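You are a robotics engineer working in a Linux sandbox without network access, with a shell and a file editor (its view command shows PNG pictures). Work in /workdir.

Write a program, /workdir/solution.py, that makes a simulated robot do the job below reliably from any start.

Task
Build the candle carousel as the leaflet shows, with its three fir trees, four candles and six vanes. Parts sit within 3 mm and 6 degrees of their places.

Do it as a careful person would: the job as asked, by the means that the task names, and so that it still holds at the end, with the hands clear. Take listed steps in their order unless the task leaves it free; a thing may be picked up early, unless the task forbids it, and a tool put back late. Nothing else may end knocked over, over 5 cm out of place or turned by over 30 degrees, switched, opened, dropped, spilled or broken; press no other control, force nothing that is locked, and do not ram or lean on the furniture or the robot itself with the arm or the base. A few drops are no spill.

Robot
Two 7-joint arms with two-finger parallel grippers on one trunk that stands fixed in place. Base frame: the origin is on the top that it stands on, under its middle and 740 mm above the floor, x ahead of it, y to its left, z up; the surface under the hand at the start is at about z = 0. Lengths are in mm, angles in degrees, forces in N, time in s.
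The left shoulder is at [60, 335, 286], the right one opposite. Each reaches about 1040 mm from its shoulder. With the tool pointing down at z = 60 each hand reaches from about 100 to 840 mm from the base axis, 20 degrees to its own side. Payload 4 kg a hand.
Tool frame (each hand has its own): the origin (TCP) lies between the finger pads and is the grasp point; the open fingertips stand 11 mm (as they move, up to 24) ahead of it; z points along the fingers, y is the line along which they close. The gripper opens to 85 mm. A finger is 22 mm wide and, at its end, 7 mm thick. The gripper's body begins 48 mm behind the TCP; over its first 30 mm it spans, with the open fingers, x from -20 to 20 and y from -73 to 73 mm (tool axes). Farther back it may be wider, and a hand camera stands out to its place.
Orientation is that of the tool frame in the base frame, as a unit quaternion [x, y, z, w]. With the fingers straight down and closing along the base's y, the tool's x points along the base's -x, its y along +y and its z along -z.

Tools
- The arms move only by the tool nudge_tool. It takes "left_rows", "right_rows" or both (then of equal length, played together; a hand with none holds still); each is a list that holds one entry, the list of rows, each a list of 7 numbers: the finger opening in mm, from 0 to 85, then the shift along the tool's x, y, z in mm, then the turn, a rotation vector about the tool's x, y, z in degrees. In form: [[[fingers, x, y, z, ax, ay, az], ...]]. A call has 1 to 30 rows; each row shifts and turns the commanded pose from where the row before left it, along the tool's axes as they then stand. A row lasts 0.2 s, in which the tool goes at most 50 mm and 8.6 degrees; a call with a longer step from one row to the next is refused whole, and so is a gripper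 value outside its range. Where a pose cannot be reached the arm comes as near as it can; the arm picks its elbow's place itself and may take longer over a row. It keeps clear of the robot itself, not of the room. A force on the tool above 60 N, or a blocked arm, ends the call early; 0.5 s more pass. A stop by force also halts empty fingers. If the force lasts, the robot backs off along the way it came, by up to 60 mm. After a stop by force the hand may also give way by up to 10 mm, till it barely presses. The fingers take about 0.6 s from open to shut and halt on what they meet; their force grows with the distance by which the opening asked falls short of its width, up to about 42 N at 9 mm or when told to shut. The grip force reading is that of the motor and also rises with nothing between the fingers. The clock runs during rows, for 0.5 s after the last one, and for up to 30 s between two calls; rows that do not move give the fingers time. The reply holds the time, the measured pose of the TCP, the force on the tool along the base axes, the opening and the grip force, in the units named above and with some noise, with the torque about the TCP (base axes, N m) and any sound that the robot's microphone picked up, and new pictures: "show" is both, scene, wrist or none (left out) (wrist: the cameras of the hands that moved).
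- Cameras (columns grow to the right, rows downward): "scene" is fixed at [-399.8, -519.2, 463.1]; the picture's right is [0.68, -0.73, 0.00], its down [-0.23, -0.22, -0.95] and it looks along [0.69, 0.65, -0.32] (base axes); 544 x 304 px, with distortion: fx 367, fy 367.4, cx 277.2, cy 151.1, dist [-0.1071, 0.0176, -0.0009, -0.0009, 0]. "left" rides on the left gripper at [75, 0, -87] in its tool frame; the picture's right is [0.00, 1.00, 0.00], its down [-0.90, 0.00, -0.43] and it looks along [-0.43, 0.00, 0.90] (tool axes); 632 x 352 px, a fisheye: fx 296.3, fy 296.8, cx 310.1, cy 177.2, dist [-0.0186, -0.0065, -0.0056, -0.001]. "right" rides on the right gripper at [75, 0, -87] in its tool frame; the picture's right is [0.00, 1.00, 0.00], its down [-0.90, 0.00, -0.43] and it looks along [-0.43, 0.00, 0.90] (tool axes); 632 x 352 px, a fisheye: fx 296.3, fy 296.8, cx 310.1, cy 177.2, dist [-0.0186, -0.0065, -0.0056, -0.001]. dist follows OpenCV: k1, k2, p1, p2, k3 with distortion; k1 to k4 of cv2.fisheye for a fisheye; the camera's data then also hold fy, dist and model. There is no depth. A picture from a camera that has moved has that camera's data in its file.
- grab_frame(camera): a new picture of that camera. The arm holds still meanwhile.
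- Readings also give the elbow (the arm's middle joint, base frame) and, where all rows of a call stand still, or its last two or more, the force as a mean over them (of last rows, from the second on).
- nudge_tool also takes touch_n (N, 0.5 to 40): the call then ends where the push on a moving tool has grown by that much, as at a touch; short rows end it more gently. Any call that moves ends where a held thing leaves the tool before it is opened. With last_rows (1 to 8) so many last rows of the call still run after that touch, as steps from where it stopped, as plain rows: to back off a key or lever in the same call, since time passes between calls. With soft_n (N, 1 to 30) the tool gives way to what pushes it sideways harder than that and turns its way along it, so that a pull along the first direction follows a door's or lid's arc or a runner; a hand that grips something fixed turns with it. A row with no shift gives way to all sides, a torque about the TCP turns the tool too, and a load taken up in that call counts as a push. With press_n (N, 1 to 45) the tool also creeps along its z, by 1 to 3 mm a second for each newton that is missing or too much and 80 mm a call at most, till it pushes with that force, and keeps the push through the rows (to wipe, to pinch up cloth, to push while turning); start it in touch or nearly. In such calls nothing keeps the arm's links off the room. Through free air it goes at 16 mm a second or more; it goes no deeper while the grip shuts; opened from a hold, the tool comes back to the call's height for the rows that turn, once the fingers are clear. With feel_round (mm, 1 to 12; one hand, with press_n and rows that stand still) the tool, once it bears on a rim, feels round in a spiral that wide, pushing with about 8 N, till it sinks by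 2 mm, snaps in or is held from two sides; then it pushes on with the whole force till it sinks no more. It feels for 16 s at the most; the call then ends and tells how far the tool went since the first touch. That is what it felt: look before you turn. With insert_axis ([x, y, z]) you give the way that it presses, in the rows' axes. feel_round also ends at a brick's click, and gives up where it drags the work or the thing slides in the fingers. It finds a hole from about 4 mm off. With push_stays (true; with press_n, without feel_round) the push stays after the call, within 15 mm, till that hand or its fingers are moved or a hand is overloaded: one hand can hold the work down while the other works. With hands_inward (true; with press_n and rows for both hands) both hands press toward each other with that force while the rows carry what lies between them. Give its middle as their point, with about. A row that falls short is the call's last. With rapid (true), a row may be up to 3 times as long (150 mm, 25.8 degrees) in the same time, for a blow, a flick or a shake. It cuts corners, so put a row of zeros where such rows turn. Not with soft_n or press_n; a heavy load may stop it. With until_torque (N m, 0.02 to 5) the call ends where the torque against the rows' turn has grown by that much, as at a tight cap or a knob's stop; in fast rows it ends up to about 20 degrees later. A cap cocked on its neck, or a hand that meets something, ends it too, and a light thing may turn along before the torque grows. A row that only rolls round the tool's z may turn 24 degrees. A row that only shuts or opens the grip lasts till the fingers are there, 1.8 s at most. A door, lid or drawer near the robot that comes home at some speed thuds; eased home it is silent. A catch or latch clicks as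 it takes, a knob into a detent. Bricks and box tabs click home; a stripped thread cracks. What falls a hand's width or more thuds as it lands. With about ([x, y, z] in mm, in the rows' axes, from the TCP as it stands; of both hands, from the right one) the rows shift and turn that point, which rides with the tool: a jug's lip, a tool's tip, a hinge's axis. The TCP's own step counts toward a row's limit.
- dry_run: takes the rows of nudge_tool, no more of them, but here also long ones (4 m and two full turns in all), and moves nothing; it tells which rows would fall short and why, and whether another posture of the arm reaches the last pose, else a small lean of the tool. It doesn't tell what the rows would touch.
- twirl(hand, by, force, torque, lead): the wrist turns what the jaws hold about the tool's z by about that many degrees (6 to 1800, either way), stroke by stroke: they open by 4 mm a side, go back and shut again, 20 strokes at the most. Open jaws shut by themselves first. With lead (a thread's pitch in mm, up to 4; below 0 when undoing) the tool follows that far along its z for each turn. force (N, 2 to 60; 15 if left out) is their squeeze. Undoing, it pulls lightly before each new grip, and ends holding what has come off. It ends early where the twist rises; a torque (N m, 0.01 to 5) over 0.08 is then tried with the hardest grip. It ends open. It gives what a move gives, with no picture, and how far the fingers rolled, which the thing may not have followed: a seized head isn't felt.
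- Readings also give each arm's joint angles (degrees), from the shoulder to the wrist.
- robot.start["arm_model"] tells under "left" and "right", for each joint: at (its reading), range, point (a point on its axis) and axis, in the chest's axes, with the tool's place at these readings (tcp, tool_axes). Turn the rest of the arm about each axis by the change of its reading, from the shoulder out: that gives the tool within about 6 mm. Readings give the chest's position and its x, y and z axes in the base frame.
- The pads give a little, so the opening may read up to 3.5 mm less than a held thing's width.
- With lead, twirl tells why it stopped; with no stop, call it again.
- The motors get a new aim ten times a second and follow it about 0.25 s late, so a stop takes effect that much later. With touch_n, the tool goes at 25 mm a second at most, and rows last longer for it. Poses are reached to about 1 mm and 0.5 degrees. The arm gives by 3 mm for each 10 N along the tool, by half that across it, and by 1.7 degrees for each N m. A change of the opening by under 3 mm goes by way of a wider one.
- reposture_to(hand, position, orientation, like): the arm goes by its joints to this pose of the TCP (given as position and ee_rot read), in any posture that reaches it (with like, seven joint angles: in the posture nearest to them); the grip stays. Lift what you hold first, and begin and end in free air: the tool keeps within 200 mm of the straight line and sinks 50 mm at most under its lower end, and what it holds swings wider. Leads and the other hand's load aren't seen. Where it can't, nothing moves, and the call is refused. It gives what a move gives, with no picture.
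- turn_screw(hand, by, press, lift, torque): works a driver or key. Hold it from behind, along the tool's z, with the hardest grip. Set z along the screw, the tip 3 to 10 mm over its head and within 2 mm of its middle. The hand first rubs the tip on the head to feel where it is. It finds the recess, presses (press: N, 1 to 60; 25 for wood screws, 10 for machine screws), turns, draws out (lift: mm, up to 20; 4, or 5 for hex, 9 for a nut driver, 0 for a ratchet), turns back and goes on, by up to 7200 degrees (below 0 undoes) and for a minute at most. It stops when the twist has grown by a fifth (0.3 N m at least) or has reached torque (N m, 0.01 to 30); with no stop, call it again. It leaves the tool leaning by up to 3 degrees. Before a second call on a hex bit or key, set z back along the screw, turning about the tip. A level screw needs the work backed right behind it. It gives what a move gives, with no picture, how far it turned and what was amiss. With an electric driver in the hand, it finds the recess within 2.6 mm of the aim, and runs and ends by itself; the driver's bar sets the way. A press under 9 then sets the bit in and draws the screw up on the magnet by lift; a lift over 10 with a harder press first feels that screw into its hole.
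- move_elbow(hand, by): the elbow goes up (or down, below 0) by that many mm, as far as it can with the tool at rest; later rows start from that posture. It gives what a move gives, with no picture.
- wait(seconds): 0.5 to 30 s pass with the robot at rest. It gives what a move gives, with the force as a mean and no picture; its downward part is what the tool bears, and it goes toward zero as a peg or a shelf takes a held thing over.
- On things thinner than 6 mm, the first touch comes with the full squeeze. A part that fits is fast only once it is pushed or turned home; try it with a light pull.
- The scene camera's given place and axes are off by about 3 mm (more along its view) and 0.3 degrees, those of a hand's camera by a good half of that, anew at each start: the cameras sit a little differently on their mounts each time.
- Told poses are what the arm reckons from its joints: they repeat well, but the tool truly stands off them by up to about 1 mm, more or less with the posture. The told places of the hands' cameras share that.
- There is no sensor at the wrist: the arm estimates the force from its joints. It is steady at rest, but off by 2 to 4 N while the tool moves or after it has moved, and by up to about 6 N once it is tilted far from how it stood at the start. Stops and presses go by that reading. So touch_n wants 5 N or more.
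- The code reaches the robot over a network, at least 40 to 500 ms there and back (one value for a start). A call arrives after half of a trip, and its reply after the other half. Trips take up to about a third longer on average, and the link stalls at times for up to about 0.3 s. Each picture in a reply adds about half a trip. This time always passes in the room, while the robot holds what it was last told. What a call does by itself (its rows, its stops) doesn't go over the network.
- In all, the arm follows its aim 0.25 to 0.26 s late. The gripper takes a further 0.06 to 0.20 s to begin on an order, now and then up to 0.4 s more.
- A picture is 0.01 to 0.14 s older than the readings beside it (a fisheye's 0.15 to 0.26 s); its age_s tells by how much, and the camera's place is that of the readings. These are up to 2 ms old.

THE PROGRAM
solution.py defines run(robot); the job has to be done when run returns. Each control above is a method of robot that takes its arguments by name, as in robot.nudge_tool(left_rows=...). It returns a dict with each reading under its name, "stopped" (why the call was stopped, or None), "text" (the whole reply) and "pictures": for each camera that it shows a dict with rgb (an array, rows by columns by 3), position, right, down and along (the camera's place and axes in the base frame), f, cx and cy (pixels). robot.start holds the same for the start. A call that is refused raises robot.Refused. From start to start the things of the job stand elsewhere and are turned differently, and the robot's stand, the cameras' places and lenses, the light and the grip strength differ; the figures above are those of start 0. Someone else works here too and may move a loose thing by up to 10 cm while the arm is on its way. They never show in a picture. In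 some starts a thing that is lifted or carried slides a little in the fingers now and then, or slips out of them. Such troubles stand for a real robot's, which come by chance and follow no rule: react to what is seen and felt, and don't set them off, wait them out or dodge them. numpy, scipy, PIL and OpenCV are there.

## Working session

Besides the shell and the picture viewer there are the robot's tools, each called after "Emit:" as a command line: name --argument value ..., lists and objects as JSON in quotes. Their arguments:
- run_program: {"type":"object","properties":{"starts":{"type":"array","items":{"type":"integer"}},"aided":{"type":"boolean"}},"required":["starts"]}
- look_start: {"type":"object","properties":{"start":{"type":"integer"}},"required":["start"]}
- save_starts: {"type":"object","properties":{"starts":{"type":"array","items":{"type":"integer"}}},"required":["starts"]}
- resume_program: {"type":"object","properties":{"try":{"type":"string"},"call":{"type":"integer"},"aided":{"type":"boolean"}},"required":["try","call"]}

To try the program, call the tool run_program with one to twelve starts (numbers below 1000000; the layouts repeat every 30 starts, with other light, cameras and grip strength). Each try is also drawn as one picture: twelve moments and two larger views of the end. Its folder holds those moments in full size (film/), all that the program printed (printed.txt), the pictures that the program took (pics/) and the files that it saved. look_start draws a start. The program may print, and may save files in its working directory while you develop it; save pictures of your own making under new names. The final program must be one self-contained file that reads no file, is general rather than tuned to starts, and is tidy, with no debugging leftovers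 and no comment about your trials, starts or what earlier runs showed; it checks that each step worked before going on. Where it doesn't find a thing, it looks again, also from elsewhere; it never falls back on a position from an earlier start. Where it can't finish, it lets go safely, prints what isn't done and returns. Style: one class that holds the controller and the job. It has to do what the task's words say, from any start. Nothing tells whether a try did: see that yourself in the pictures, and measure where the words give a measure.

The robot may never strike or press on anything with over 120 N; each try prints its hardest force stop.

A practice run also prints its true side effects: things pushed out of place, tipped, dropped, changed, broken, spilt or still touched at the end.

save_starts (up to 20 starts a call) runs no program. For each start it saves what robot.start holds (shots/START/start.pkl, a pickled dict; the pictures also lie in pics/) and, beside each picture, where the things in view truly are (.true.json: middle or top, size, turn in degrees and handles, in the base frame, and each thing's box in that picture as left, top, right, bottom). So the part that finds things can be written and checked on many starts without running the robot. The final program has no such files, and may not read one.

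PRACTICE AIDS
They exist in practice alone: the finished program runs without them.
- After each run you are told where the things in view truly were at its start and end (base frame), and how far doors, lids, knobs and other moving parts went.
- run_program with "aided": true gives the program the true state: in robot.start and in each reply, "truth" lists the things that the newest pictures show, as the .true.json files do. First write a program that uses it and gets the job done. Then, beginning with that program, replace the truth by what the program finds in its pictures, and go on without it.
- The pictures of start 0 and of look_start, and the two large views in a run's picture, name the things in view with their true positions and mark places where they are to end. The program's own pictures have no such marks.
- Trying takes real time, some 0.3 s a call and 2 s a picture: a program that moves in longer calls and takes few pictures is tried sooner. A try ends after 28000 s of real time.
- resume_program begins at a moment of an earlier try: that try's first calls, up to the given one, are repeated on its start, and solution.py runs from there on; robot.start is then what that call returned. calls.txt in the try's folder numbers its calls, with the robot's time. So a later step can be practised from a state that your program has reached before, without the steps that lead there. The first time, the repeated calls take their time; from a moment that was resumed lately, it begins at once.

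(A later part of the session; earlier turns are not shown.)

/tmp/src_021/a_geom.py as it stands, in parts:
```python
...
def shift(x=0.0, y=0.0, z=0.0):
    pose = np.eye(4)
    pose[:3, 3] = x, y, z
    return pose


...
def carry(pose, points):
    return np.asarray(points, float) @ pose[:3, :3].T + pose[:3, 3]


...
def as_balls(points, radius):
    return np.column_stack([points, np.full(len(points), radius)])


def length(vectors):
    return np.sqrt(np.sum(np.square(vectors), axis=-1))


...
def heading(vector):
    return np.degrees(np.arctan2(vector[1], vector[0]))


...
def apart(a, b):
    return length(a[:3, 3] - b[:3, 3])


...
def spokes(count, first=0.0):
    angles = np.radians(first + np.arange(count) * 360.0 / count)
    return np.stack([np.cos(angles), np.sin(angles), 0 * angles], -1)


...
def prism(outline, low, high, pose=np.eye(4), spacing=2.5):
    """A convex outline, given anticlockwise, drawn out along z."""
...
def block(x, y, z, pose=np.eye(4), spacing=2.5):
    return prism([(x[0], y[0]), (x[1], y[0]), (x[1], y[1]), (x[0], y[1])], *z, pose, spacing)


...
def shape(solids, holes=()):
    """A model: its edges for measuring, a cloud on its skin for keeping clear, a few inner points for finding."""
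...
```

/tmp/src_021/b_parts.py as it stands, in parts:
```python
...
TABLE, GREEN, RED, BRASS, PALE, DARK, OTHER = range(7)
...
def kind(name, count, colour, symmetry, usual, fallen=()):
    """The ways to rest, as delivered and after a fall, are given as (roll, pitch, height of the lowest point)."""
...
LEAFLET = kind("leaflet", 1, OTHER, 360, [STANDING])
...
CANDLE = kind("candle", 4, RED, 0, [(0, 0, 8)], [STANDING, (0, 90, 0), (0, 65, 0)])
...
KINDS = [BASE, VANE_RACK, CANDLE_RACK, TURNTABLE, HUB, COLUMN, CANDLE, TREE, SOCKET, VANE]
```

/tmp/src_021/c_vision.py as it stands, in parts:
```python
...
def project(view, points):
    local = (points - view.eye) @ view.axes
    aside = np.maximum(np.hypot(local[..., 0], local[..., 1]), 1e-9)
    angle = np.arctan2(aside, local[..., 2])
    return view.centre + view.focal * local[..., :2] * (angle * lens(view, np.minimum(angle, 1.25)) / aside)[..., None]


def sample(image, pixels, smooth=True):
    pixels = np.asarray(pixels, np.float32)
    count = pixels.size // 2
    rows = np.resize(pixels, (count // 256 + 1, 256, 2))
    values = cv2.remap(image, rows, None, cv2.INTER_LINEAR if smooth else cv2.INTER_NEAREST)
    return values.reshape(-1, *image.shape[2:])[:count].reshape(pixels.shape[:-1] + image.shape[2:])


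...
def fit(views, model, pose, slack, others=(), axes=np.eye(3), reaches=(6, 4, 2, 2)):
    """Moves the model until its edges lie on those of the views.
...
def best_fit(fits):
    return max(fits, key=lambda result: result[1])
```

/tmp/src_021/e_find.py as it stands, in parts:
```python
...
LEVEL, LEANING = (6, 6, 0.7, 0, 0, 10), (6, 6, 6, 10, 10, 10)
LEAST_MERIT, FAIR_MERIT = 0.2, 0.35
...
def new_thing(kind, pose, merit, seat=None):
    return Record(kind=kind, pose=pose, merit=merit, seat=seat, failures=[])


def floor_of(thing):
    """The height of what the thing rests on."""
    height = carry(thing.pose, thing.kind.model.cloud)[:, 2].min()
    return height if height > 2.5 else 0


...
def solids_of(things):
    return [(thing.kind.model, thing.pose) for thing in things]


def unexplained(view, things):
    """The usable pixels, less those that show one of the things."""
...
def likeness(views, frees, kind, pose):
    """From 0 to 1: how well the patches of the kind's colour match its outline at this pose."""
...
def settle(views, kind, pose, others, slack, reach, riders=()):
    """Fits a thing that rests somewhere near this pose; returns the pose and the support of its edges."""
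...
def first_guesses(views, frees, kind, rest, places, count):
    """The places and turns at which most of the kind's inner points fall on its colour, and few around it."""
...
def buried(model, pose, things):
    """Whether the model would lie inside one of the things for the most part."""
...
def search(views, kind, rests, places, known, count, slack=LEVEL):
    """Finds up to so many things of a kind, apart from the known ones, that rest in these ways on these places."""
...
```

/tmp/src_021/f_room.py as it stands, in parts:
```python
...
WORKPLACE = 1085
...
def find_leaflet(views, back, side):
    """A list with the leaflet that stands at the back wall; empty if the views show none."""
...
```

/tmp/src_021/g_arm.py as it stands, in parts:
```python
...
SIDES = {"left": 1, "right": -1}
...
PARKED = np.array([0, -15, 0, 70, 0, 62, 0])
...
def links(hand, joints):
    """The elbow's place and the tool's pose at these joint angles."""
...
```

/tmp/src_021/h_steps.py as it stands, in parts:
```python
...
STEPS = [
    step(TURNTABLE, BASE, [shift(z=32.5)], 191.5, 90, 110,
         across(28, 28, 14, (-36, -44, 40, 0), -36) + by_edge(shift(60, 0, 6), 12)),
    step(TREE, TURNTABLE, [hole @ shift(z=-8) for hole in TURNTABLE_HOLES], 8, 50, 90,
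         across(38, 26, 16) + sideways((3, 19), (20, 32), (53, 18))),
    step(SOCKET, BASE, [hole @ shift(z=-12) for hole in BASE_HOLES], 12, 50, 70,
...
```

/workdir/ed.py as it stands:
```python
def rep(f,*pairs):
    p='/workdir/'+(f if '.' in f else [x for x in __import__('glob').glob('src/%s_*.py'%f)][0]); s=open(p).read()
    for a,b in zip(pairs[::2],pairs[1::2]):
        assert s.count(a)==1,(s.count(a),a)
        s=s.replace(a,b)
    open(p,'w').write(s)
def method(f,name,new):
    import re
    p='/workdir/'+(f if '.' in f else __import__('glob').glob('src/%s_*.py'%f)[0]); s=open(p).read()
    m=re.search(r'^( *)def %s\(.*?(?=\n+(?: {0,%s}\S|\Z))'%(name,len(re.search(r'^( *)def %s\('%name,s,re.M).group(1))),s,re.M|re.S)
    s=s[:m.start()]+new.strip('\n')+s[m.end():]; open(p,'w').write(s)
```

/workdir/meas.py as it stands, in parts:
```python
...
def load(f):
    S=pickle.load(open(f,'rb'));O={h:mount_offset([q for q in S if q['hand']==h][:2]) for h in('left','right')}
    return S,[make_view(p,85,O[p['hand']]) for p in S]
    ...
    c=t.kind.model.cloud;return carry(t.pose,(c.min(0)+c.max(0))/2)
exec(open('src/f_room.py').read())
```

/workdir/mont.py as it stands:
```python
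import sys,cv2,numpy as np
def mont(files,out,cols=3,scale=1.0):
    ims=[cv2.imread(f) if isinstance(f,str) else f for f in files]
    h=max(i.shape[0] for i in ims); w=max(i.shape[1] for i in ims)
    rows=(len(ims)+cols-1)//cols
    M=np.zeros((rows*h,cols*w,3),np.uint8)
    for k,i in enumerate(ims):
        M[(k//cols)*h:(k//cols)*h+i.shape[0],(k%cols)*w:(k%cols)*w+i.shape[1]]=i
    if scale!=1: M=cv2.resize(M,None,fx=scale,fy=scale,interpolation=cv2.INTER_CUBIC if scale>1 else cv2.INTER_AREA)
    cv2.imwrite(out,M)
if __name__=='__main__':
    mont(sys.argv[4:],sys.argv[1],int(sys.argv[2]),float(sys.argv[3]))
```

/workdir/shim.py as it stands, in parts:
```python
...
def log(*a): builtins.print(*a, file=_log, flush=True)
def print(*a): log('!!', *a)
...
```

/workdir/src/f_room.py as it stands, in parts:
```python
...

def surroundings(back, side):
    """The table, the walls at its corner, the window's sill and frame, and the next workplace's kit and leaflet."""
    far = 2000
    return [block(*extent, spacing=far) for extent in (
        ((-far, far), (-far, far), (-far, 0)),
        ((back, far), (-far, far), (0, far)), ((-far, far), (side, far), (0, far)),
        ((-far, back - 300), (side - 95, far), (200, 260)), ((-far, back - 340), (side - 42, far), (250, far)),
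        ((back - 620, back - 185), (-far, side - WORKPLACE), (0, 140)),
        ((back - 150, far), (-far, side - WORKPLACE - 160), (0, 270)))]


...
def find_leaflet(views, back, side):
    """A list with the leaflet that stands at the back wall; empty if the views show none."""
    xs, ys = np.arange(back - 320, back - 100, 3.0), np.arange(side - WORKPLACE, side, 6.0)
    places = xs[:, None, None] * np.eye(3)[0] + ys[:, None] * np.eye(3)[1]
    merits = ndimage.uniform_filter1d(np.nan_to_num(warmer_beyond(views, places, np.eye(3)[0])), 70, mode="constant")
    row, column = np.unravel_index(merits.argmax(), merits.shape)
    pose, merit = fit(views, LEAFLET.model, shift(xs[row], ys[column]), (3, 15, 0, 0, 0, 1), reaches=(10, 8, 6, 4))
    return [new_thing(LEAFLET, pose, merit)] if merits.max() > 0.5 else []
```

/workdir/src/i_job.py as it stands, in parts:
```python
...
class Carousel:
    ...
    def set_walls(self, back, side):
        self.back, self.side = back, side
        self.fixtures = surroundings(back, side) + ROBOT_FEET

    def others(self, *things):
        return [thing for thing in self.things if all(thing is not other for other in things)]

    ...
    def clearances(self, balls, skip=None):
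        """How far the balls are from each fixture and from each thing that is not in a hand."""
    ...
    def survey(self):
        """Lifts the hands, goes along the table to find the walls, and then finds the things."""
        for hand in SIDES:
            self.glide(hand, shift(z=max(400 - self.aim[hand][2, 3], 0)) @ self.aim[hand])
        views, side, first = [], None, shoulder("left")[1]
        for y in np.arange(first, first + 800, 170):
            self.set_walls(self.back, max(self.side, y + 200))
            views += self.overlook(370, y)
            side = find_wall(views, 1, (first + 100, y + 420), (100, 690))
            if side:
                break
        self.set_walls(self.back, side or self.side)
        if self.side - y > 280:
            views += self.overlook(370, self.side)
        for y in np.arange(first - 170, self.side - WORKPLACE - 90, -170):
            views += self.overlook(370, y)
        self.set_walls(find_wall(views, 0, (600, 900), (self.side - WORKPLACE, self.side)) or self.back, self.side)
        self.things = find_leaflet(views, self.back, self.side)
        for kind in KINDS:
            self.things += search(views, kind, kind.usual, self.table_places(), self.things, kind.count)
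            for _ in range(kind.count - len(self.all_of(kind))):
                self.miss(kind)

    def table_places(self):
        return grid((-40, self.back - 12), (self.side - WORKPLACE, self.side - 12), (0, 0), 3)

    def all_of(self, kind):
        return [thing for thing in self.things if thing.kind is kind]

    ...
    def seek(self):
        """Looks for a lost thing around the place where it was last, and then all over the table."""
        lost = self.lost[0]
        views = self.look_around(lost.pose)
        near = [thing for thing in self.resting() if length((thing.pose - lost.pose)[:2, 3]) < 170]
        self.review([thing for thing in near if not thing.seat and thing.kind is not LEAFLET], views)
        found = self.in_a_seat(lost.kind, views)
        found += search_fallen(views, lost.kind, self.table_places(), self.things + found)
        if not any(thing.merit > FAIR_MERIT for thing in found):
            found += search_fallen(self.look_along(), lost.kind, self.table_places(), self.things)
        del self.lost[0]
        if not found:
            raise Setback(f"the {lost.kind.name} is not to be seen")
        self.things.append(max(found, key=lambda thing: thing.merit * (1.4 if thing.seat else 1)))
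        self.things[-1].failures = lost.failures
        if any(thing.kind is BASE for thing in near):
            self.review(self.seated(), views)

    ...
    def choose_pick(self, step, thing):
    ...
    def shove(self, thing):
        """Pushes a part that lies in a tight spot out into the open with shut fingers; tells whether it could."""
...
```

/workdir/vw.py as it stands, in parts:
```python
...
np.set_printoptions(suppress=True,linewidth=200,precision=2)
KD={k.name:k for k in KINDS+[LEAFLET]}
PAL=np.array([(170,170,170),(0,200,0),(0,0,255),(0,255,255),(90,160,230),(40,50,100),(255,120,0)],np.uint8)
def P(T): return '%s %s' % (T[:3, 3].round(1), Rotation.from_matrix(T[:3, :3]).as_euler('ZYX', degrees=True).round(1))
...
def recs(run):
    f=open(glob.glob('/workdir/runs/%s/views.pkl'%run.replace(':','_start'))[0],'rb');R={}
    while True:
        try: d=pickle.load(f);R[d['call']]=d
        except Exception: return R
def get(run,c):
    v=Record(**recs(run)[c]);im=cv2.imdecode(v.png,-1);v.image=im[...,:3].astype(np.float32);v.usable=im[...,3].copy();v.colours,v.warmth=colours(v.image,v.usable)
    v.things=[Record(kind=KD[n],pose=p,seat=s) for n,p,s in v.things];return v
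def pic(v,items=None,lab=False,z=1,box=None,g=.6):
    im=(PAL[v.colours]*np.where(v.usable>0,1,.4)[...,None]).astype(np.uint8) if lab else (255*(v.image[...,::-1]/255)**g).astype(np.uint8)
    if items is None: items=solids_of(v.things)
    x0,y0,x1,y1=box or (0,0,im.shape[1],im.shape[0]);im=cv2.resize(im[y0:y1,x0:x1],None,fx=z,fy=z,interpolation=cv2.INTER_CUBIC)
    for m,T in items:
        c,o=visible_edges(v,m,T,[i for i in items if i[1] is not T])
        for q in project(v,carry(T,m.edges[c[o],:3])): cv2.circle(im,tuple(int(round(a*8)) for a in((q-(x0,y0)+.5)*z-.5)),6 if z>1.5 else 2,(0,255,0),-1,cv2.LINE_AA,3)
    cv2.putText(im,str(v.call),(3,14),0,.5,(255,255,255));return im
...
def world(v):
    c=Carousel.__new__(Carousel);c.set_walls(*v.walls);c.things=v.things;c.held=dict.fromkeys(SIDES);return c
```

View /workdir/v/a.png

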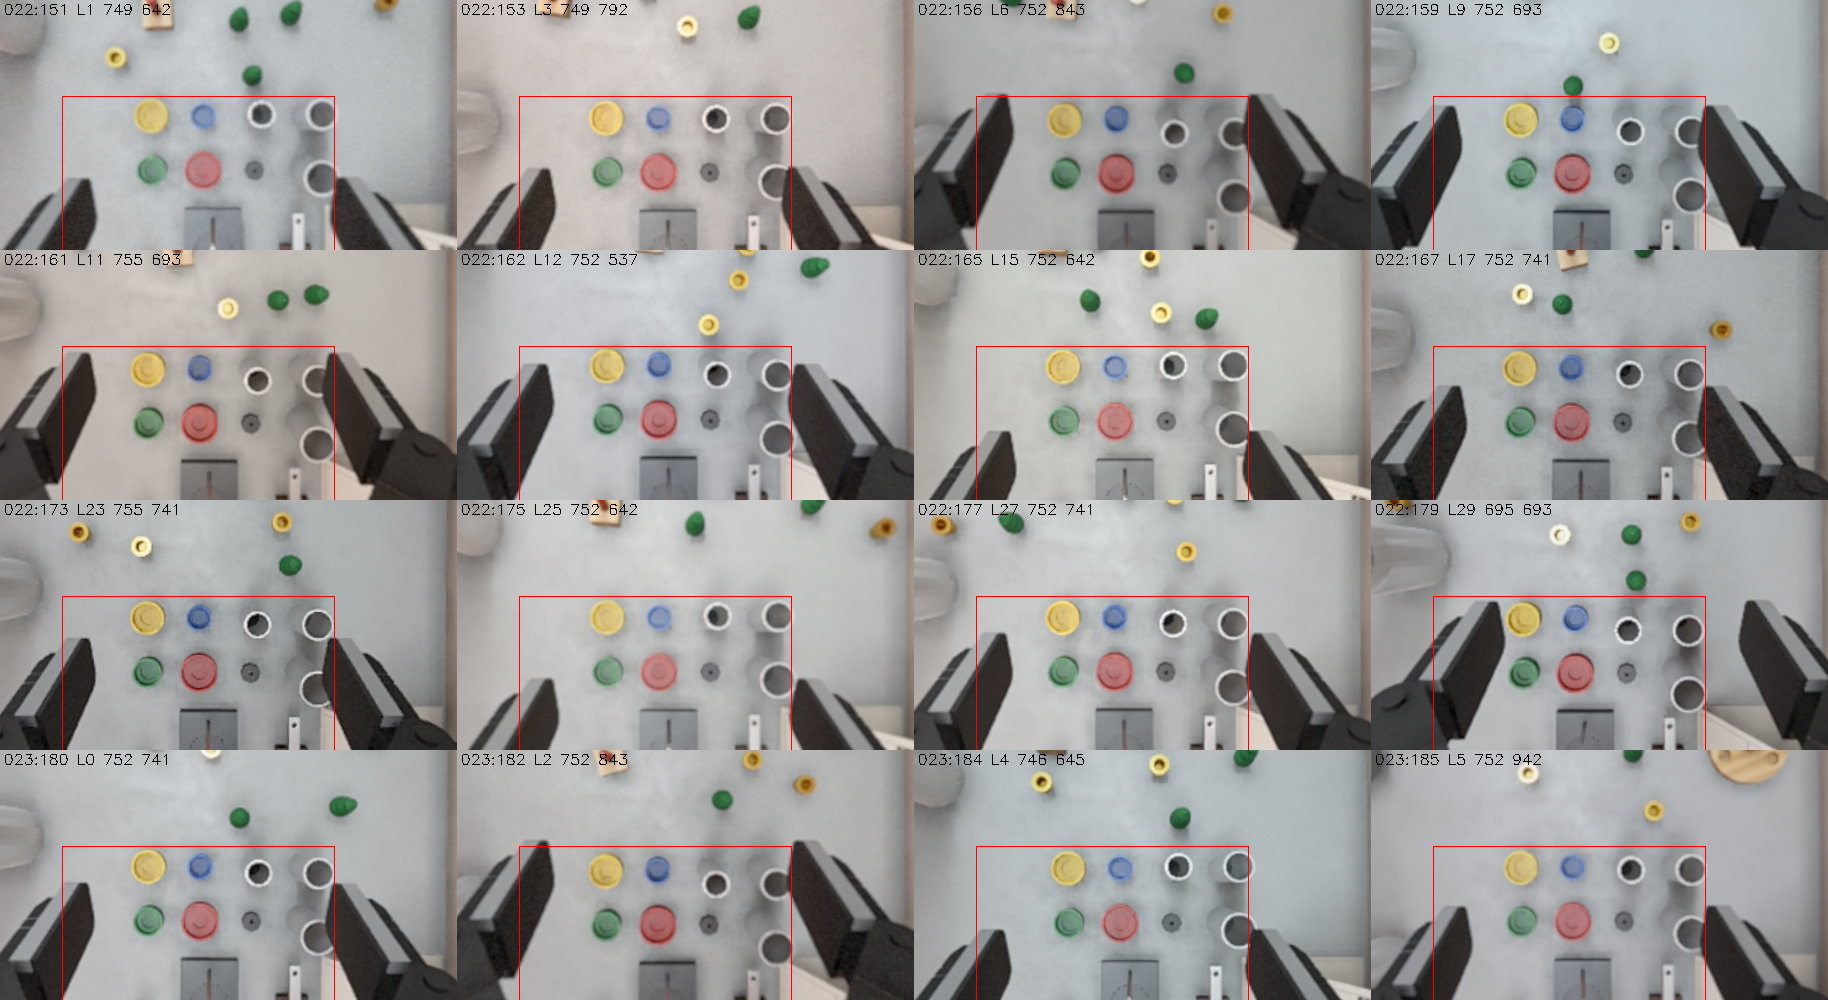

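```bash
cd /workdir && sed -n '/^def spokes/,/^$/p;/^def prism/,/^$/p;/^def turned(/,/^$/p;/^def block/,/^$/p;/^def clearance/,/^$/p;/^def grid/,/^$/p' src/a_geom.py; cat > t56.py <<'EOF'
from vw import *
from scipy.optimize import minimize
run='023:201';R=recs(run);back,side=R[max(R)]['walls']
V=[get(run,c) for c in (26,29,220,222,225,228)]
print([v.eye for v in V])
G=[cv2.GaussianBlur(np.sqrt(sum((cv2.Sobel(np.log(v.image+8),cv2.CV_32F,*d)**2).sum(2) for d in((1,0),(0,1)))),(0,0),1.0) for v in V]
def score(q):
    pts=spokes(48)*q[3]+q[:3];s=w=0
    for v,g in zip(V,G):
        px=project(v,pts);u=sample(v.usable,px,False);s+=(np.sqrt(sample(g,px))*u).sum();w+=u.sum()
    return -s/max(w,60)
for name,x,y,r in(('yellow',-482,-1117,26),('blue',-398,-1117,20),('green',-482,-1200,22),('red',-398,-1200,27),('plug',-317,-1200,14),('m1',-317,-1117,18),('m2',-235,-1117,22),('m3',-235,-1200,24)):
    res=sorted((minimize(score,[back+x+dx,side+y+dy,h,r],method='Nelder-Mead',options=dict(initial_simplex=np.array([back+x+dx,side+y+dy,h,r])+np.vstack([np.zeros(4),np.diag([3,3,6,1.5])]),xatol=.2,fatol=.002)) for h in ((60,75,90,105,120) if name[0]=='m' else (5,12,20,30)) for dx,dy in((0,0),(4,4),(-4,-4))),key=lambda a:a.fun)
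    print(name,[((a.x-(back,side,0,0)).round(1).tolist(),round(a.fun,2)) for a in res[:2]])
EOF
python3 t56.py; grep -h "^walls" runs/01[3-7]*/log.txt runs/02[23]*/log.txt | awk '{print $2}' | sort | uniq -c | tr '\n' ' '; echo;  grep -h "^walls" runs/01[3-7]*/log.txt runs/02[23]*/log.txt | awk '{print $3}' | sort | uniq -c | tr '\n' ' '
```

```text
def spokes(count, first=0.0):
    angles = np.radians(first + np.arange(count) * 360.0 / count)
    return np.stack([np.cos(angles), np.sin(angles), 0 * angles], -1)

def grid(x, y, z, step):
    return np.stack(np.meshgrid(*(np.arange(low, high + 1e-6, step) for low, high in (x, y, z))), -1).reshape(-1, 3)

def clearance(balls, solid):
    """The least distance between a solid and some balls, each given as x, y, z and radius."""
    return ((balls[:, :3] @ solid.planes.T - solid.limits).max(1) - balls[:, 3]).min()

def prism(outline, low, high, pose=np.eye(4), spacing=2.5):
    """A convex outline, given anticlockwise, drawn out along z."""
    bottom = carry(pose, [(x, y, low) for x, y in outline])
    top = carry(pose, [(x, y, high) for x, y in outline])
    up = pose[:3, 2]
    sides = unit(np.cross(np.roll(top, -1, 0) - top, up))
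    edges = []
    for i, side in enumerate(sides):
        k = (i + 1) % len(sides)
        edges += [edge_line(top[i], top[k], up, side, spacing),
                  edge_line(bottom[i], bottom[k], -up, side, spacing),
                  edge_line(bottom[k], top[k], side, sides[k], spacing)]
    return convex(np.vstack([bottom, top]), np.vstack([sides, up, -up]), edges)

def block(x, y, z, pose=np.eye(4), spacing=2.5):
    return prism([(x[0], y[0]), (x[1], y[0]), (x[1], y[1]), (x[0], y[1])], *z, pose, spacing)

def turned(*profile, sides=32):
    """The solids of a part turned about z, from its (radius, height) pairs."""
    out, round_about = spokes(sides), spokes(sides, 90)
    solids = []
    for (r0, z0), (r1, z1) in zip(profile, profile[1:]):
        if z1 <= z0:
            continue
        bottom, top = out * r0 + UP * z0, out * r1 + UP * z1
        before, side, after = (unit(spokes(sides, k * 180 / sides) * (z1 - z0) + UP * (r0 - r1)) for k in (-1, 0, 1))
        edges = [edge_line(*ends, max(2.5, (z1 - z0) / 25)) for ends in zip(bottom, top, before, after)]
        smooth = solids and solids[-1].radius == r0 and between(solids[-1].normals[0], side[0]) < 35
        if smooth:
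            solids[-1].edges[-sides:, 6:9] = side
        else:
            edges.append(edge_rows(bottom, round_about, -UP, side))
        edges.append(edge_rows(top, round_about, UP, side))
        solids.append(convex(np.vstack([bottom, top]), np.vstack([side, UP, -UP]), edges, radius=r1))
    return solids

[array([ 369.81, -150.37,  530.99]), array([ 370.53, -320.34,  531.19]), array([ 467.88, -394.12,  421.25]), array([ 397.9 , -284.18,  420.77]), array([ 288.29, -394.81,  421.33]), array([ 398.17, -504.8 ,  421.03])]
yellow [([-473.6, -1117.6, 14.6, 24.1], np.float64(-2.1)), ([-473.5, -1117.6, 14.8, 24.1], np.float64(-2.1))]
blue [([-394.8, -1117.7, 11.9, 18.3], np.float64(-1.97)), ([-394.8, -1117.8, 11.9, 18.2], np.float64(-1.97))]
green [([-475.6, -1203.4, 3.8, 22.8], np.float64(-2.19)), ([-475.6, -1203.3, 3.9, 22.8], np.float64(-2.19))]
red [([-394.7, -1203.1, 5.3, 28.6], np.float64(-2.09)), ([-394.6, -1203.0, 5.6, 28.7], np.float64(-2.09))]
plug [([-314.6, -1202.7, 13.5, 15.0], np.float64(-1.82)), ([-314.6, -1202.8, 13.2, 15.0], np.float64(-1.82))]
m1 [([-314.4, -1117.8, 91.0, 13.8], np.float64(-2.74)), ([-314.4, -1117.8, 90.9, 13.8], np.float64(-2.74))]
m2 [([-237.7, -1101.3, 91.4, 0.0], np.float64(-2.9)), ([-234.4, -1117.9, 91.0, 16.9], np.float64(-2.64))]
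m3 [([-234.4, -1203.0, 91.3, 19.8], np.float64(-2.7)), ([-234.4, -1202.9, 91.5, 19.8], np.float64(-2.7))]
      1 692.0       7 695.0       8 698.0       1 740.0       4 746.0       7 749.0      35 752.0      13 755.0 
      2 1038.0       1 1143.0       1 1146.0       3 534.0       9 537.0       3 594.0      12 642.0       3 645.0       5 690.0      10 693.0       6 741.0       5 744.0       6 792.0       2 840.0       4 843.0       4 942.0 
```

```bash
cd /workdir && cat t45.py; sed -n 1,200p mock.py | cut -c1-260; sed -n '/^def shape/,/^$/p' src/a_geom.py
```

```text
import os; os.environ['OMP_NUM_THREADS']=os.environ['OPENBLAS_NUM_THREADS']='1'
from vw import *
import re,time
A=lambda s:np.array(s.split(),float)
name,seed,N=sys.argv[1],int(sys.argv[2]),int(sys.argv[3]);K=KD[name];st=[s for s in STEPS if s.kind is K][0]
rng=np.random.default_rng(seed)
runs=sorted(glob.glob('runs/01[5-7]*'))
class Done(Exception): pass
def stop(*a): raise Done
from collections import Counter
C=Counter()
for it in range(N):
    d=runs[rng.integers(len(runs))];run=os.path.basename(d).replace('_start',':');recs.cache_clear()
    pts=[];h=None
    for l in open(d+'/log.txt'):
        m=re.match(r'  c(\d+) look (\w)',l)
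        if m: look,lh=int(m[1]),m[2]
        if l.startswith(' grip '+name): h=lh;gl=look
        if l.startswith((' LOWERED','!! Setback','PICK')): h=None
        m=re.match(r'  c(\d+) \S+ (\w) rep +\[(.*?)\]',l)
        if m and m[2]==h and look<1100: pts.append((gl,A(m[3])))
    if not pts: continue
    look,p=pts[rng.integers(len(pts))]
    v=get(run,look);c=world(v);c.aim={h:links(h,PARKED)[1] for h in SIDES};c.reading={**{h+'_joint angles':PARKED for h in SIDES},**{h+'_finger_gap':30 for h in SIDES}}
    c.things=c.others(min(c.all_of(K),key=lambda t:apart(t.pose,v.tool@inverse(v.held[v.hand][1]))))
    for t in c.things: t.seat=None
    c.outlook=lambda s,h,g:2 if g.places else 18;c.fingers=stop
    rests=[r for r in K.usual+K.fallen if carry(r,K.model.cloud)[:,2].min()<1]
    if K is VANE: rests=[rests[i] for i in (0,0,1,1,1,2,3,4)]
    for k in range(300):
        T=shift(*(p[:2]+rng.normal(0,65,2)))@turn('z',rng.uniform(0,360))@rests[rng.integers(len(rests))]
        if c.clearances(carry_balls(T,K.model.balls))[[*range(1,9),*range(13,13+len(c.things))]].min()>-2: break
    else: continue
    t=new_thing(K,T,1);c.things.append(t);t0=time.time()
    r=c.choose_pick(st,t)
    if r: res='pick %d'%r[0].cost if r[0].cost>5 else 'pick'
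    else:
        try: res='none' if not c.shove(t) else 'shove'
        except Done: res='shove'
    C[res]+=1
    if res!='pick':
        g=c.clearances(carry_balls(T,K.model.balls),t);print(it,run,look,res,P(T),[(i if i<13 else c.things[i-13].kind.name,round(g[i])) for i in np.flatnonzero(g<30).tolist()[1:]],'%.0fs'%(time.time()-t0),flush=True)
print(C)
import sys,os,glob
src=open('/workdir/solution.py').read(); os.makedirs('/tmp/mock%s'%sys.argv[1],exist_ok=True); os.chdir('/tmp/mock%s'%sys.argv[1]); exec(src)
class Fake:
    class Refused(Exception): pass
    def __init__(s,n): s.start=pickle.load(open(f'/workdir/shots/{n}/start.pkl','rb')); s.r=dict(s.start); s.T={h:frame(Rotation.from_quat(s.r[h+'_ee_rot']).as_matrix(),s.r[h+'_position']) for h in SIDES}
    def put(s,h,T,q):
        s.T[h]=T; s.r=dict(s.r); s.r[h+'_position']=T[:3,3]; s.r[h+'_ee_rot']=Rotation.from_matrix(T[:3,:3]).as_quat()
        if q is not None: s.r[h+'_joint angles']=q
        return s.r
    def reposture_to(s,hand,position,orientation,like):
        s.r['clock']+=1+abs(np.subtract(like,s.r[hand+'_joint angles'])).max()/20
        return s.put(hand,frame(Rotation.from_quat(orientation).as_matrix(),position),like)
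    def nudge_tool(s,**a):
        h='left' if 'left_rows' in a else 'right';T=s.T[h]
        for r in a[h+'_rows'][0]: T=T@frame(Rotation.from_rotvec(r[4:],degrees=True).as_matrix(),r[1:4]); s.r['clock']+=.2
        s.r['clock']+=.7; s.r[h+'_finger_gap']=r[0] or s.width[h]
        return s.put(h,T,posture(h,T,s.r[h+'_joint angles'][2]) if s.r[h+'_joint angles'][1]>-40 else None)
class Mock(Logged):
    pass
    def look(s,h):
        assert s.calls<1500
        return Record(tool=s.tool(h))
    def locate(s,*a,**k): return True
    def check(s,*a): pass
    def inspect(s): s.inspected=True
    def swing(s,h,a,b): super().swing(h,a,b); s.reading=s.robot.put(h,s.robot.T[h],b.joints)
    def measure_grip(s,*a,**k): return 0
    def take(s,h,t,g,*a): s.robot.width[h]=g.width; return super().take(h,t,g,*a)
    def lower_into(s,h,goal,*a): s.glide(h,goal,4)
import re
n=sys.argv[1]
for f in sorted(glob.glob('/workdir/runs/0[01]*/log.txt'))[::-1]:
    t=open(f).read()
    if int(re.search(r'start(\d+)',f)[1])%30==int(n) and 'walls' in t and t.count(' found ')>=20: break
else: sys.exit('none for '+n)
A=lambda s:np.array(s.split(),float)
B,W=map(float,re.search(r'walls (\S+) (\S+)',t).groups())
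F=[(m,frame(Rotation.from_euler('ZYX',A(e),degrees=True).as_matrix(),A(p))) for m,p,e in re.findall(r'\n found (\D+) \S+ \[(.*?)\] \[(.*?)\]',t)]
def find_wall(v,axis,across,along): return B if axis==0 else (W if W<across[1] else None)
def find_leaflet(v,b,s): return [new_thing(LEAFLET,F[0][1],1)]
def search(v,k,*a): return [new_thing(k,p,1) for m,p in F if m==k.name][:k.count]
def settle_loose(v,k,p,t): return p,1
def fit(v,m,pose,*a,**k): return pose,1
r=Fake(n); r.width={}; c=Mock(r)
try: c.build()
except Exception: log('!!',traceback.format_exc())
log('END %.0f s sim, %.0f s real, %d calls' % (c.reading['clock'], time.time() - c.t0, c.calls))
def shape(solids, holes=()):
    """A model: its edges for measuring, a cloud on its skin for keeping clear, a few inner points for finding."""
    edges = np.vstack([solid.edges for solid in solids] + list(holes))
    is_hole = np.arange(len(edges)) >= sum(len(solid.edges) for solid in solids)
    skin = []
    for solid in solids:
        points = grid(*zip(solid.corners.min(0) + 1, solid.corners.max(0)), step=4)
        depth = (solid.offsets - points @ solid.normals.T).min(1)
        skin.append(points[(depth >= 0) & (depth < 4)])
    skin = np.vstack(skin)
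    cloud = np.vstack([thin_out(edges[:, :3], 2.5), skin])
    middle = skin.mean(0)
    return Record(solids=solids, edges=edges, is_hole=is_hole, cloud=cloud, middle=middle,
                  radius=length(cloud - middle).max(), balls=as_balls(thin_out(cloud, 10), 2),
                  inner=skin[(np.arange(30) * 0.618 % 1 * len(skin)).astype(int)])
```

```bash
cd /workdir && rm -rf /tmp/src_023 && cp -r src /tmp/src_023 && python3 - <<'EOF'
from ed import *
rep('f','''        ((back - 620, back - 185), (-far, side - WORKPLACE), (0, 140)),
''','''        ((back - 620, back - 185), (-far, side - WORKPLACE - 150), (0, 140)),
''',
'''def surroundings(back, side):
    """The table, the walls at its corner, the window's sill and frame, and the next workplace's kit and leaflet."""
''','''def obstacle(name, colour, solid):
    return Record(name=name, colour=colour, model=shape([solid]))


NEXT_KIT = [obstacle(name, colour, prism(spokes(24)[:, :2] * radius, 0, height, shift(x, y)))
            for name, colour, radius, height, x, y in (
                ("yellow cap", BRASS, 24, 15, -120, -33), ("green cap", GREEN, 22, 15, -120, -118),
                ("blue cap", OTHER, 18.5, 15, -40, -33), ("red cap", RED, 28, 15, -40, -118),
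                ("thin mould", OTHER, 15.5, 91, 40, -33), ("plug", OTHER, 15, 15, 40, -118),
                ("middle mould", OTHER, 18.5, 91, 120, -33), ("thick mould", OTHER, 21.5, 91, 120, -118))]


def surroundings(back, side):
    """The table, the walls at its corner, the window's sill and frame, and the far part of the next workplace."""
''',
'''    return [new_thing(LEAFLET, pose, merit)] if merits.max() > 0.5 else []
''','''    return [new_thing(LEAFLET, pose, merit)] if merits.max() > 0.5 else []


def find_next_kit(views, back, side):
    """The nearest things of the next workplace; if the views show them otherwise, a block over all their space."""
    border = shift(back - 355, side - WORKPLACE)
    whole = shape([solid for kind in NEXT_KIT for solid in kind.model.solids])
    pose, merit = best_fit(fit(views, whole, shift(*off) @ border, (6, 6, 0, 0, 0, 1)) for off in 8 * spokes(6))
    if merit < FAIR_MERIT:
        return [new_thing(obstacle("next kit", OTHER, block((-265, 170), (-150, 0), (0, 140))), border, 0)]
    return [new_thing(kind, pose, merit) for kind in NEXT_KIT]
''')
rep('i','''        self.things = find_leaflet(views, self.back, self.side)
''','''        self.things = find_leaflet(views, self.back, self.side) + find_next_kit(views, self.back, self.side)
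''','''(self.side - WORKPLACE, self.side - 12), (0, 0), 3)''','''(self.side - WORKPLACE - 110, self.side - 12), (0, 0), 3)''',
'''if not thing.seat and thing.kind is not LEAFLET], views)''','''if not thing.seat and thing.kind in KINDS], views)''')
rep('vw.py','KINDS+[LEAFLET]','KINDS+[LEAFLET]+NEXT_KIT')
EOF
cat > t57.py <<'EOF'
import os; os.environ['OMP_NUM_THREADS']=os.environ['OPENBLAS_NUM_THREADS']='1'
from vw import *
import time
runs=[r.split('/')[-1].replace('_start',':') for p in sys.argv[1:] for r in sorted(glob.glob('/workdir/runs/%s_start*'%p))]
out=[]
for run in runs:
    recs.cache_clear();R=recs(run);cs=sorted(R);back,side=R[cs[-1]]['walls']
    V=[get(run,c) for c in cs if not R[c]['things']]
    t=time.process_time();k=find_next_kit(V,back,side);t=time.process_time()-t
    f=[find_next_kit(V,back+dx,side+dy)[0] for dx,dy in((0,170),(80,0))]
    out.append('%s %.2f %s %.1f|%.2f %.2f'%(run,k[0].merit,(k[0].pose[:2,3]-(back-355,side-WORKPLACE)).round(0),heading(k[0].pose[:,0]),f[0].merit,f[1].merit))
print('\n'.join(';  '.join(out[i:i+3]) for i in range(0,len(out),3)),t)
EOF
python3 t57.py 023 017 > /tmp/a & python3 t57.py 022 016; wait; cat /tmp/a
```

```text
022:151 0.63 [-1.  4.] 0.5|0.00 0.00;  022:153 0.61 [-2. -1.] -0.2|0.00 0.00;  022:156 0.59 [-2.  2.] 0.5|0.00 0.00
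022:159 0.60 [-4.  1.] 0.2|0.00 0.00;  022:161 0.60 [-7.  2.] 0.4|0.00 0.00;  022:162 0.60 [-3.  7.] 0.4|0.00 0.00
022:165 0.65 [-4.  2.] 0.5|0.00 0.00;  022:167 0.64 [-5.  2.] 0.3|0.00 0.00;  022:173 0.65 [-7.  2.] -0.0|0.00 0.00
022:175 0.63 [-2.  1.] 0.4|0.00 0.00;  022:177 0.66 [-5.  3.] 0.3|0.00 0.00;  022:179 0.66 [2. 2.] 0.2|0.00 0.00
016:112 0.69 [ 5. -0.] -0.1|0.00 0.00;  016:115 0.65 [-5.  1.] 0.1|0.00 0.00;  016:118 0.66 [-1. -1.] 0.2|0.00 0.00
016:119 0.66 [ 0. -0.] 0.2|0.00 0.00;  016:61 0.67 [ 2. -2.] 0.4|0.00 0.00;  016:62 0.63 [-4.  4.] 0.2|0.00 0.37
016:64 0.64 [5. 1.] 0.5|0.00 0.00;  016:67 0.64 [5. 0.] -0.2|0.00 0.00;  016:68 0.61 [-7.  9.] 0.4|0.00 0.00
016:70 0.63 [-4.  3.] 0.1|0.00 0.00;  016:72 0.62 [-4.  4.] -0.0|0.00 0.00;  016:99 0.61 [-7.  5.] 0.2|0.00 0.00 0.2560024279999986
023:180 0.62 [-5.  4.] 0.0|0.00 0.00;  023:182 0.60 [-5. -0.] 0.6|0.00 0.00;  023:184 0.63 [ 4. -0.] 0.3|0.00 0.00
023:185 0.64 [-3.  3.] 0.6|0.00 0.00;  023:187 0.65 [ 3. -0.] 0.0|0.00 0.00;  023:188 0.63 [-3. 10.] 0.1|0.00 0.00
023:190 0.62 [-5.  9.] 0.1|0.00 0.00;  023:193 0.67 [-4.  2.] 0.3|0.00 0.00;  023:194 0.65 [2. 4.] 0.5|0.00 0.00
023:196 0.61 [-5.  3.] 0.2|0.00 0.00;  023:198 0.61 [-4.  6.] 0.2|0.00 0.00;  023:201 0.61 [-0.  1.] 0.3|0.00 0.00
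017:100 0.61 [-6.  9.] -0.1|0.00 0.36;  017:102 0.64 [-7.  7.] 0.4|0.00 0.00;  017:129 0.57 [-4.  1.] 0.4|0.00 0.00
017:145 0.67 [-6.  2.] 0.4|0.00 0.00;  017:149 0.64 [4. 3.] 0.4|0.00 0.00;  017:71 0.61 [-4.  3.] 0.1|0.00 0.00
017:73 0.64 [-5.  2.] 0.7|0.00 0.00;  017:81 0.60 [1. 1.] 0.5|0.00 0.00;  017:90 0.66 [-3.  0.] 0.4|0.00 0.00
017:91 0.66 [ 0. -1.] -0.0|0.00 0.00;  017:94 0.67 [6. 1.] 0.8|0.00 0.00;  017:98 0.64 [-4.  6.] 0.4|0.00 0.00 0.2407903719999993
```

```bash
cd /workdir && python3 - <<'EOF'
from ed import *
rep('f','if merit < FAIR_MERIT:','if merit < 0.45:','shift(back - 355, side - WORKPLACE)','shift(back - 357, side - WORKPLACE)')
s=open('src/f_room.py').read().replace(', -33)',', -30)').replace(', -118)',', -115)');open('src/f_room.py','w').write(s)
EOF
cat > t58.py <<'EOF'
import os; os.environ['OMP_NUM_THREADS']=os.environ['OPENBLAS_NUM_THREADS']='1'
from vw import *
import time
runs=[r.split('/')[-1].replace('_start',':') for p in sys.argv[1:] for r in sorted(glob.glob('/workdir/runs/%s_start*'%p))]
for run in runs:
    recs.cache_clear();R=recs(run);cs=sorted(R);back,side=R[cs[-1]]['walls']
    V=[get(run,c) for c in cs if not R[c]['things']];old=get(run,next(c for c in cs if R[c]['things'])).things
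    c=world(V[0]);c.set_walls(back,side);t=time.process_time()
    c.things=find_leaflet(V,back,side)+find_next_kit(V,back,side);msg=[]
    for kind in KINDS:
        F=search(V,kind,kind.usual,c.table_places(),c.things,kind.count+1);c.things+=F[:kind.count]
        O=[x for x in old if x.kind is kind]
        if len(F)<kind.count: msg.append('MISS %s (old %d)'%(kind.name,len(O)))
        for f in F[:kind.count]:
            if min([apart(f.pose,o.pose) for o in O]+[99])>4: msg.append('NEW %s %s %.2f'%(kind.name,f.pose[:3,3].round(),f.merit))
        for f in F[kind.count:]: msg.append('extra %s %s %.2f'%(kind.name,(f.pose[:3,3]-(back,side,0)).round(),f.merit))
    if msg: print(run,'; '.join(msg),'%.0fs'%(time.process_time()-t),flush=True)
EOF
python3 t58.py 023 017 > /tmp/a & python3 t58.py 022 016; wait; cat /tmp/a
```

```text
022:153 extra vane rack [-200. -404.   -0.] 0.21 28s
022:162 MISS candle (old 3) 24s
Still running in the background as job /tmp/bash_jobs.1000/c2bda92966ba (pid 12025).
```

```bash
cd /workdir && cat /tmp/bash_jobs.1000/c2bda92966ba/stdout /tmp/bash_jobs.1000/c2bda92966ba/stderr; cat > t59.py <<'EOF'
import os; os.environ['OMP_NUM_THREADS']=os.environ['OPENBLAS_NUM_THREADS']='1'
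from vw import *
import re,time
from collections import Counter
name,seed,N=sys.argv[1],int(sys.argv[2]),int(sys.argv[3]);K=KD[name];st=[s for s in STEPS if s.kind is K][0]
GAP=float(sys.argv[4]) if len(sys.argv)>4 else 8
rng=np.random.default_rng(seed)
if not os.path.exists('/tmp/worlds.pkl'):
    W={}
    for d in sorted(glob.glob('runs/01[5-7]*')+glob.glob('runs/02[23]*')):
        run=os.path.basename(d).replace('_start',':');recs.cache_clear();R=recs(run);cs=sorted(R);walls=R[cs[-1]]['walls']
        T=R[next(c for c in cs if R[c]['things'])]['things']
        if len(T)==24: W[int(run.split(':')[1])%30]=walls,[(n,p) for n,p,s in T]+[(t.kind.name,t.pose) for t in find_next_kit([get(run,c) for c in cs if not R[c]['things']],*walls)]
    pickle.dump(W,open('/tmp/worlds.pkl','wb'));print(sorted(W))
W=pickle.load(open('/tmp/worlds.pkl','rb'))
class Done(Exception): pass
def stop(*a): raise Done
C=Counter()
for it in range(N):
    L=sorted(W)[rng.integers(len(W))];walls,T=W[L]
    earlier=[s.kind.name for s in STEPS[:[s is st for s in STEPS].index(True)]]
    c=world(Record(walls=walls,things=[new_thing(KD[n],p,1) for n,p in T if n not in earlier]));c.aim={h:links(h,PARKED)[1] for h in SIDES};c.reading={**{h+'_joint angles':PARKED for h in SIDES},**{h+'_finger_gap':30 for h in SIDES}}
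    t=c.all_of(K)[rng.integers(K.count)];p=t.pose;nf=len(c.fixtures)
    if floor_of(t)>0: continue
    c.outlook=lambda s,h,g:2 if g.places else 18;c.fingers=stop
    for k in range(100):
        t.pose=shift(*spokes(1,rng.uniform(0,360))[0]*rng.uniform(50,100))@p
        g=c.clearances(as_balls(carry(t.pose,K.model.cloud),0),t)
        if g[1:].min()>GAP and t.pose[0,3]>walls[0]-790: break
    else: continue
    if g[1:].min()>45 and t.pose[0,3]>160 and t.pose[1,3]<walls[1]-150: C['open']+=1;continue
    t0=time.time();r=c.choose_pick(st,t)
    if r: res='pick %d'%r[0].cost if r[0].cost>5 else 'pick'
    else:
        try: res='none' if not c.shove(t) else 'shove'
        except Done: res='shove'
    pl=c.table_places()
    if length(pl[:,:2]-carry(t.pose,K.model.middle)[:2]).min()>6: res+=' UNSEEN'
    C[res]+=1
    if res!='pick': print(it,'L',L,walls,res,P(t.pose),[(i if i<nf else c.others(t)[i-nf].kind.name,round(g[i])) for i in np.flatnonzero(g<40).tolist()[1:]],'%.0fs'%(time.time()-t0),flush=True)
print(name,C)
EOF
python3 t59.py socket 0 0; timeout 500 python3 t59.py socket 1 500 > /tmp/a & timeout 500 python3 t59.py turntable 1 250; wait; cat /tmp/a
```

```text
022:153 extra vane rack [-200. -404.   -0.] 0.21 28s
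022:162 MISS candle (old 3) 24s
016:72 MISS candle (old 3) 24s
023:180 MISS candle (old 3) 25s
023:190 MISS candle (old 3) 22s
017:102 MISS candle (old 3) 22s
[0, 1, 2, 3, 4, 5, 6, 7, 8, 9, 10, 11, 13, 14, 15, 16, 17, 18, 20, 21, 22, 23, 24, 25, 26, 27, 28, 29]
socket Counter()
turntable Counter({'pick': 231, 'open': 4})
313 L 20 (np.float64(749.0), np.float64(942.0)) none [54.5 78.4 -1. ] [-0. -0.  0.] [(7, 11)] 8s
socket Counter({'pick': 276, 'open': 223, 'none': 1})
```

```bash
cd /workdir && (for k in tree hub column; do timeout 150 python3 t59.py $k 1 150; done > /tmp/a 2>&1 &) ; cat > t60.py <<'EOF'
import os; os.environ['OMP_NUM_THREADS']=os.environ['OPENBLAS_NUM_THREADS']='1'
from vw import *
ims=[]
for run,xy in(('022:162',(351,-276)),('023:180',(186,-55)),('023:190',(315,-267))):
    recs.cache_clear();R=recs(run);cs=sorted(R);back,side=R[cs[-1]]['walls']
    V=[get(run,c) for c in cs if not R[c]['things']];old=get(run,next(c for c in cs if R[c]['things'])).things
    c=world(V[0]);c.set_walls(back,side);known=[t for t in old if t.kind.name in('leaflet','base','vane rack','candle rack','turntable','hub','column')]
    fr=[unexplained(v,known) for v in V]
    G=first_guesses(V,fr,CANDLE,CANDLE.usual[0],c.table_places(),28)
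    print(run,len(G))
    for i,g in enumerate(G+[shift(*xy,8)]):
        if length(g[:2,3]-xy)<30:
            p,s=settle(V,CANDLE,g,solids_of(known),LEVEL,6);print('  ',i,g[:3,3],buried(CANDLE.model,g,known),'%.2f'%likeness(V,fr,CANDLE,g),'->',p[:3,3],'%.2f %.2f'%(s,likeness(V,fr,CANDLE,p)))
    print('  found',[(t.pose[:2,3].round().tolist()) for t in old if t.kind is CANDLE])
    print('  G',[g[:2,3].round().astype(int).tolist() for g in G])
EOF
python3 t60.py; sleep 120; cat /tmp/a
```

```text
022:162 9
   4 [ 349.71 -274.29    8.  ] False 0.06 -> [ 350.74 -276.27    7.75] 1.00 0.08
   9 [ 351. -276.    8.] False 0.08 -> [ 350.75 -276.27    7.75] 1.00 0.08
  found [[346.0, -326.0], [342.0, -376.0], [355.0, -226.0]]
  G [[353, -634], [371, -640], [338, -646], [341, -376], [350, -274], [347, -325], [356, -226], [377, -658], [356, -655]]
023:180 9
   7 [184.71 -52.29   8.  ] False 0.22 -> [186.62 -54.25   8.49] 0.98 0.22
   9 [186. -55.   8.] False 0.27 -> [186.63 -54.26   8.49] 0.98 0.22
  found [[129.0, 29.0], [214.0, -95.0], [158.0, -12.0]]
  G [[368, -439], [338, -439], [353, -427], [155, -10], [125, 32], [353, -451], [212, -94], [185, -52], [143, 26]]
023:190 9
   7 [ 313.71 -268.29    8.  ] False 0.23 -> [ 313.64 -267.53    8.1 ] 1.00 0.26
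   9 [ 315. -267.    8.] False 0.17 -> [ 313.64 -267.53    8.1 ] 1.00 0.26
  found [[305.0, -367.0], [309.0, -317.0], [318.0, -217.0]]
  G [[341, -637], [362, -637], [374, -652], [308, -316], [305, -367], [335, -655], [317, -217], [314, -268], [356, -658]]
tree Counter({'pick': 95, 'open': 55})
86 L 26 (np.float64(752.0), np.float64(1143.0)) none [700.8 813.6   0.7] [-15.8   0.    0. ] [(1, 12), ('leaflet', 8)] 2s
hub Counter({'pick': 117, 'open': 20, 'none': 1})
column Counter({'pick': 112, 'open': 38})
```

```bash
cd /workdir && cat > t61.py <<'EOF'
from vw import *
ims=[]
for run,xy in(('022:162',(351,-276)),('023:180',(186,-55)),('023:190',(315,-267))):
    recs.cache_clear();R=recs(run);cs=sorted(R)
    V=[get(run,c) for c in cs if not R[c]['things']][-5:]
    for v in V:
        q=project(v,np.array([*xy,45.])).astype(int);q=np.clip(q,40,(592,312));b=(q[0]-40,q[1]-40,q[0]+40,q[1]+40)
        ims+=[pic(v,[],False,2,b),pic(v,[(CANDLE.model,shift(*xy,8))],True,2,b)]
mont(ims,'/workdir/v/a.png',10)
EOF
python3 t61.py
```

```text
(no output)
```

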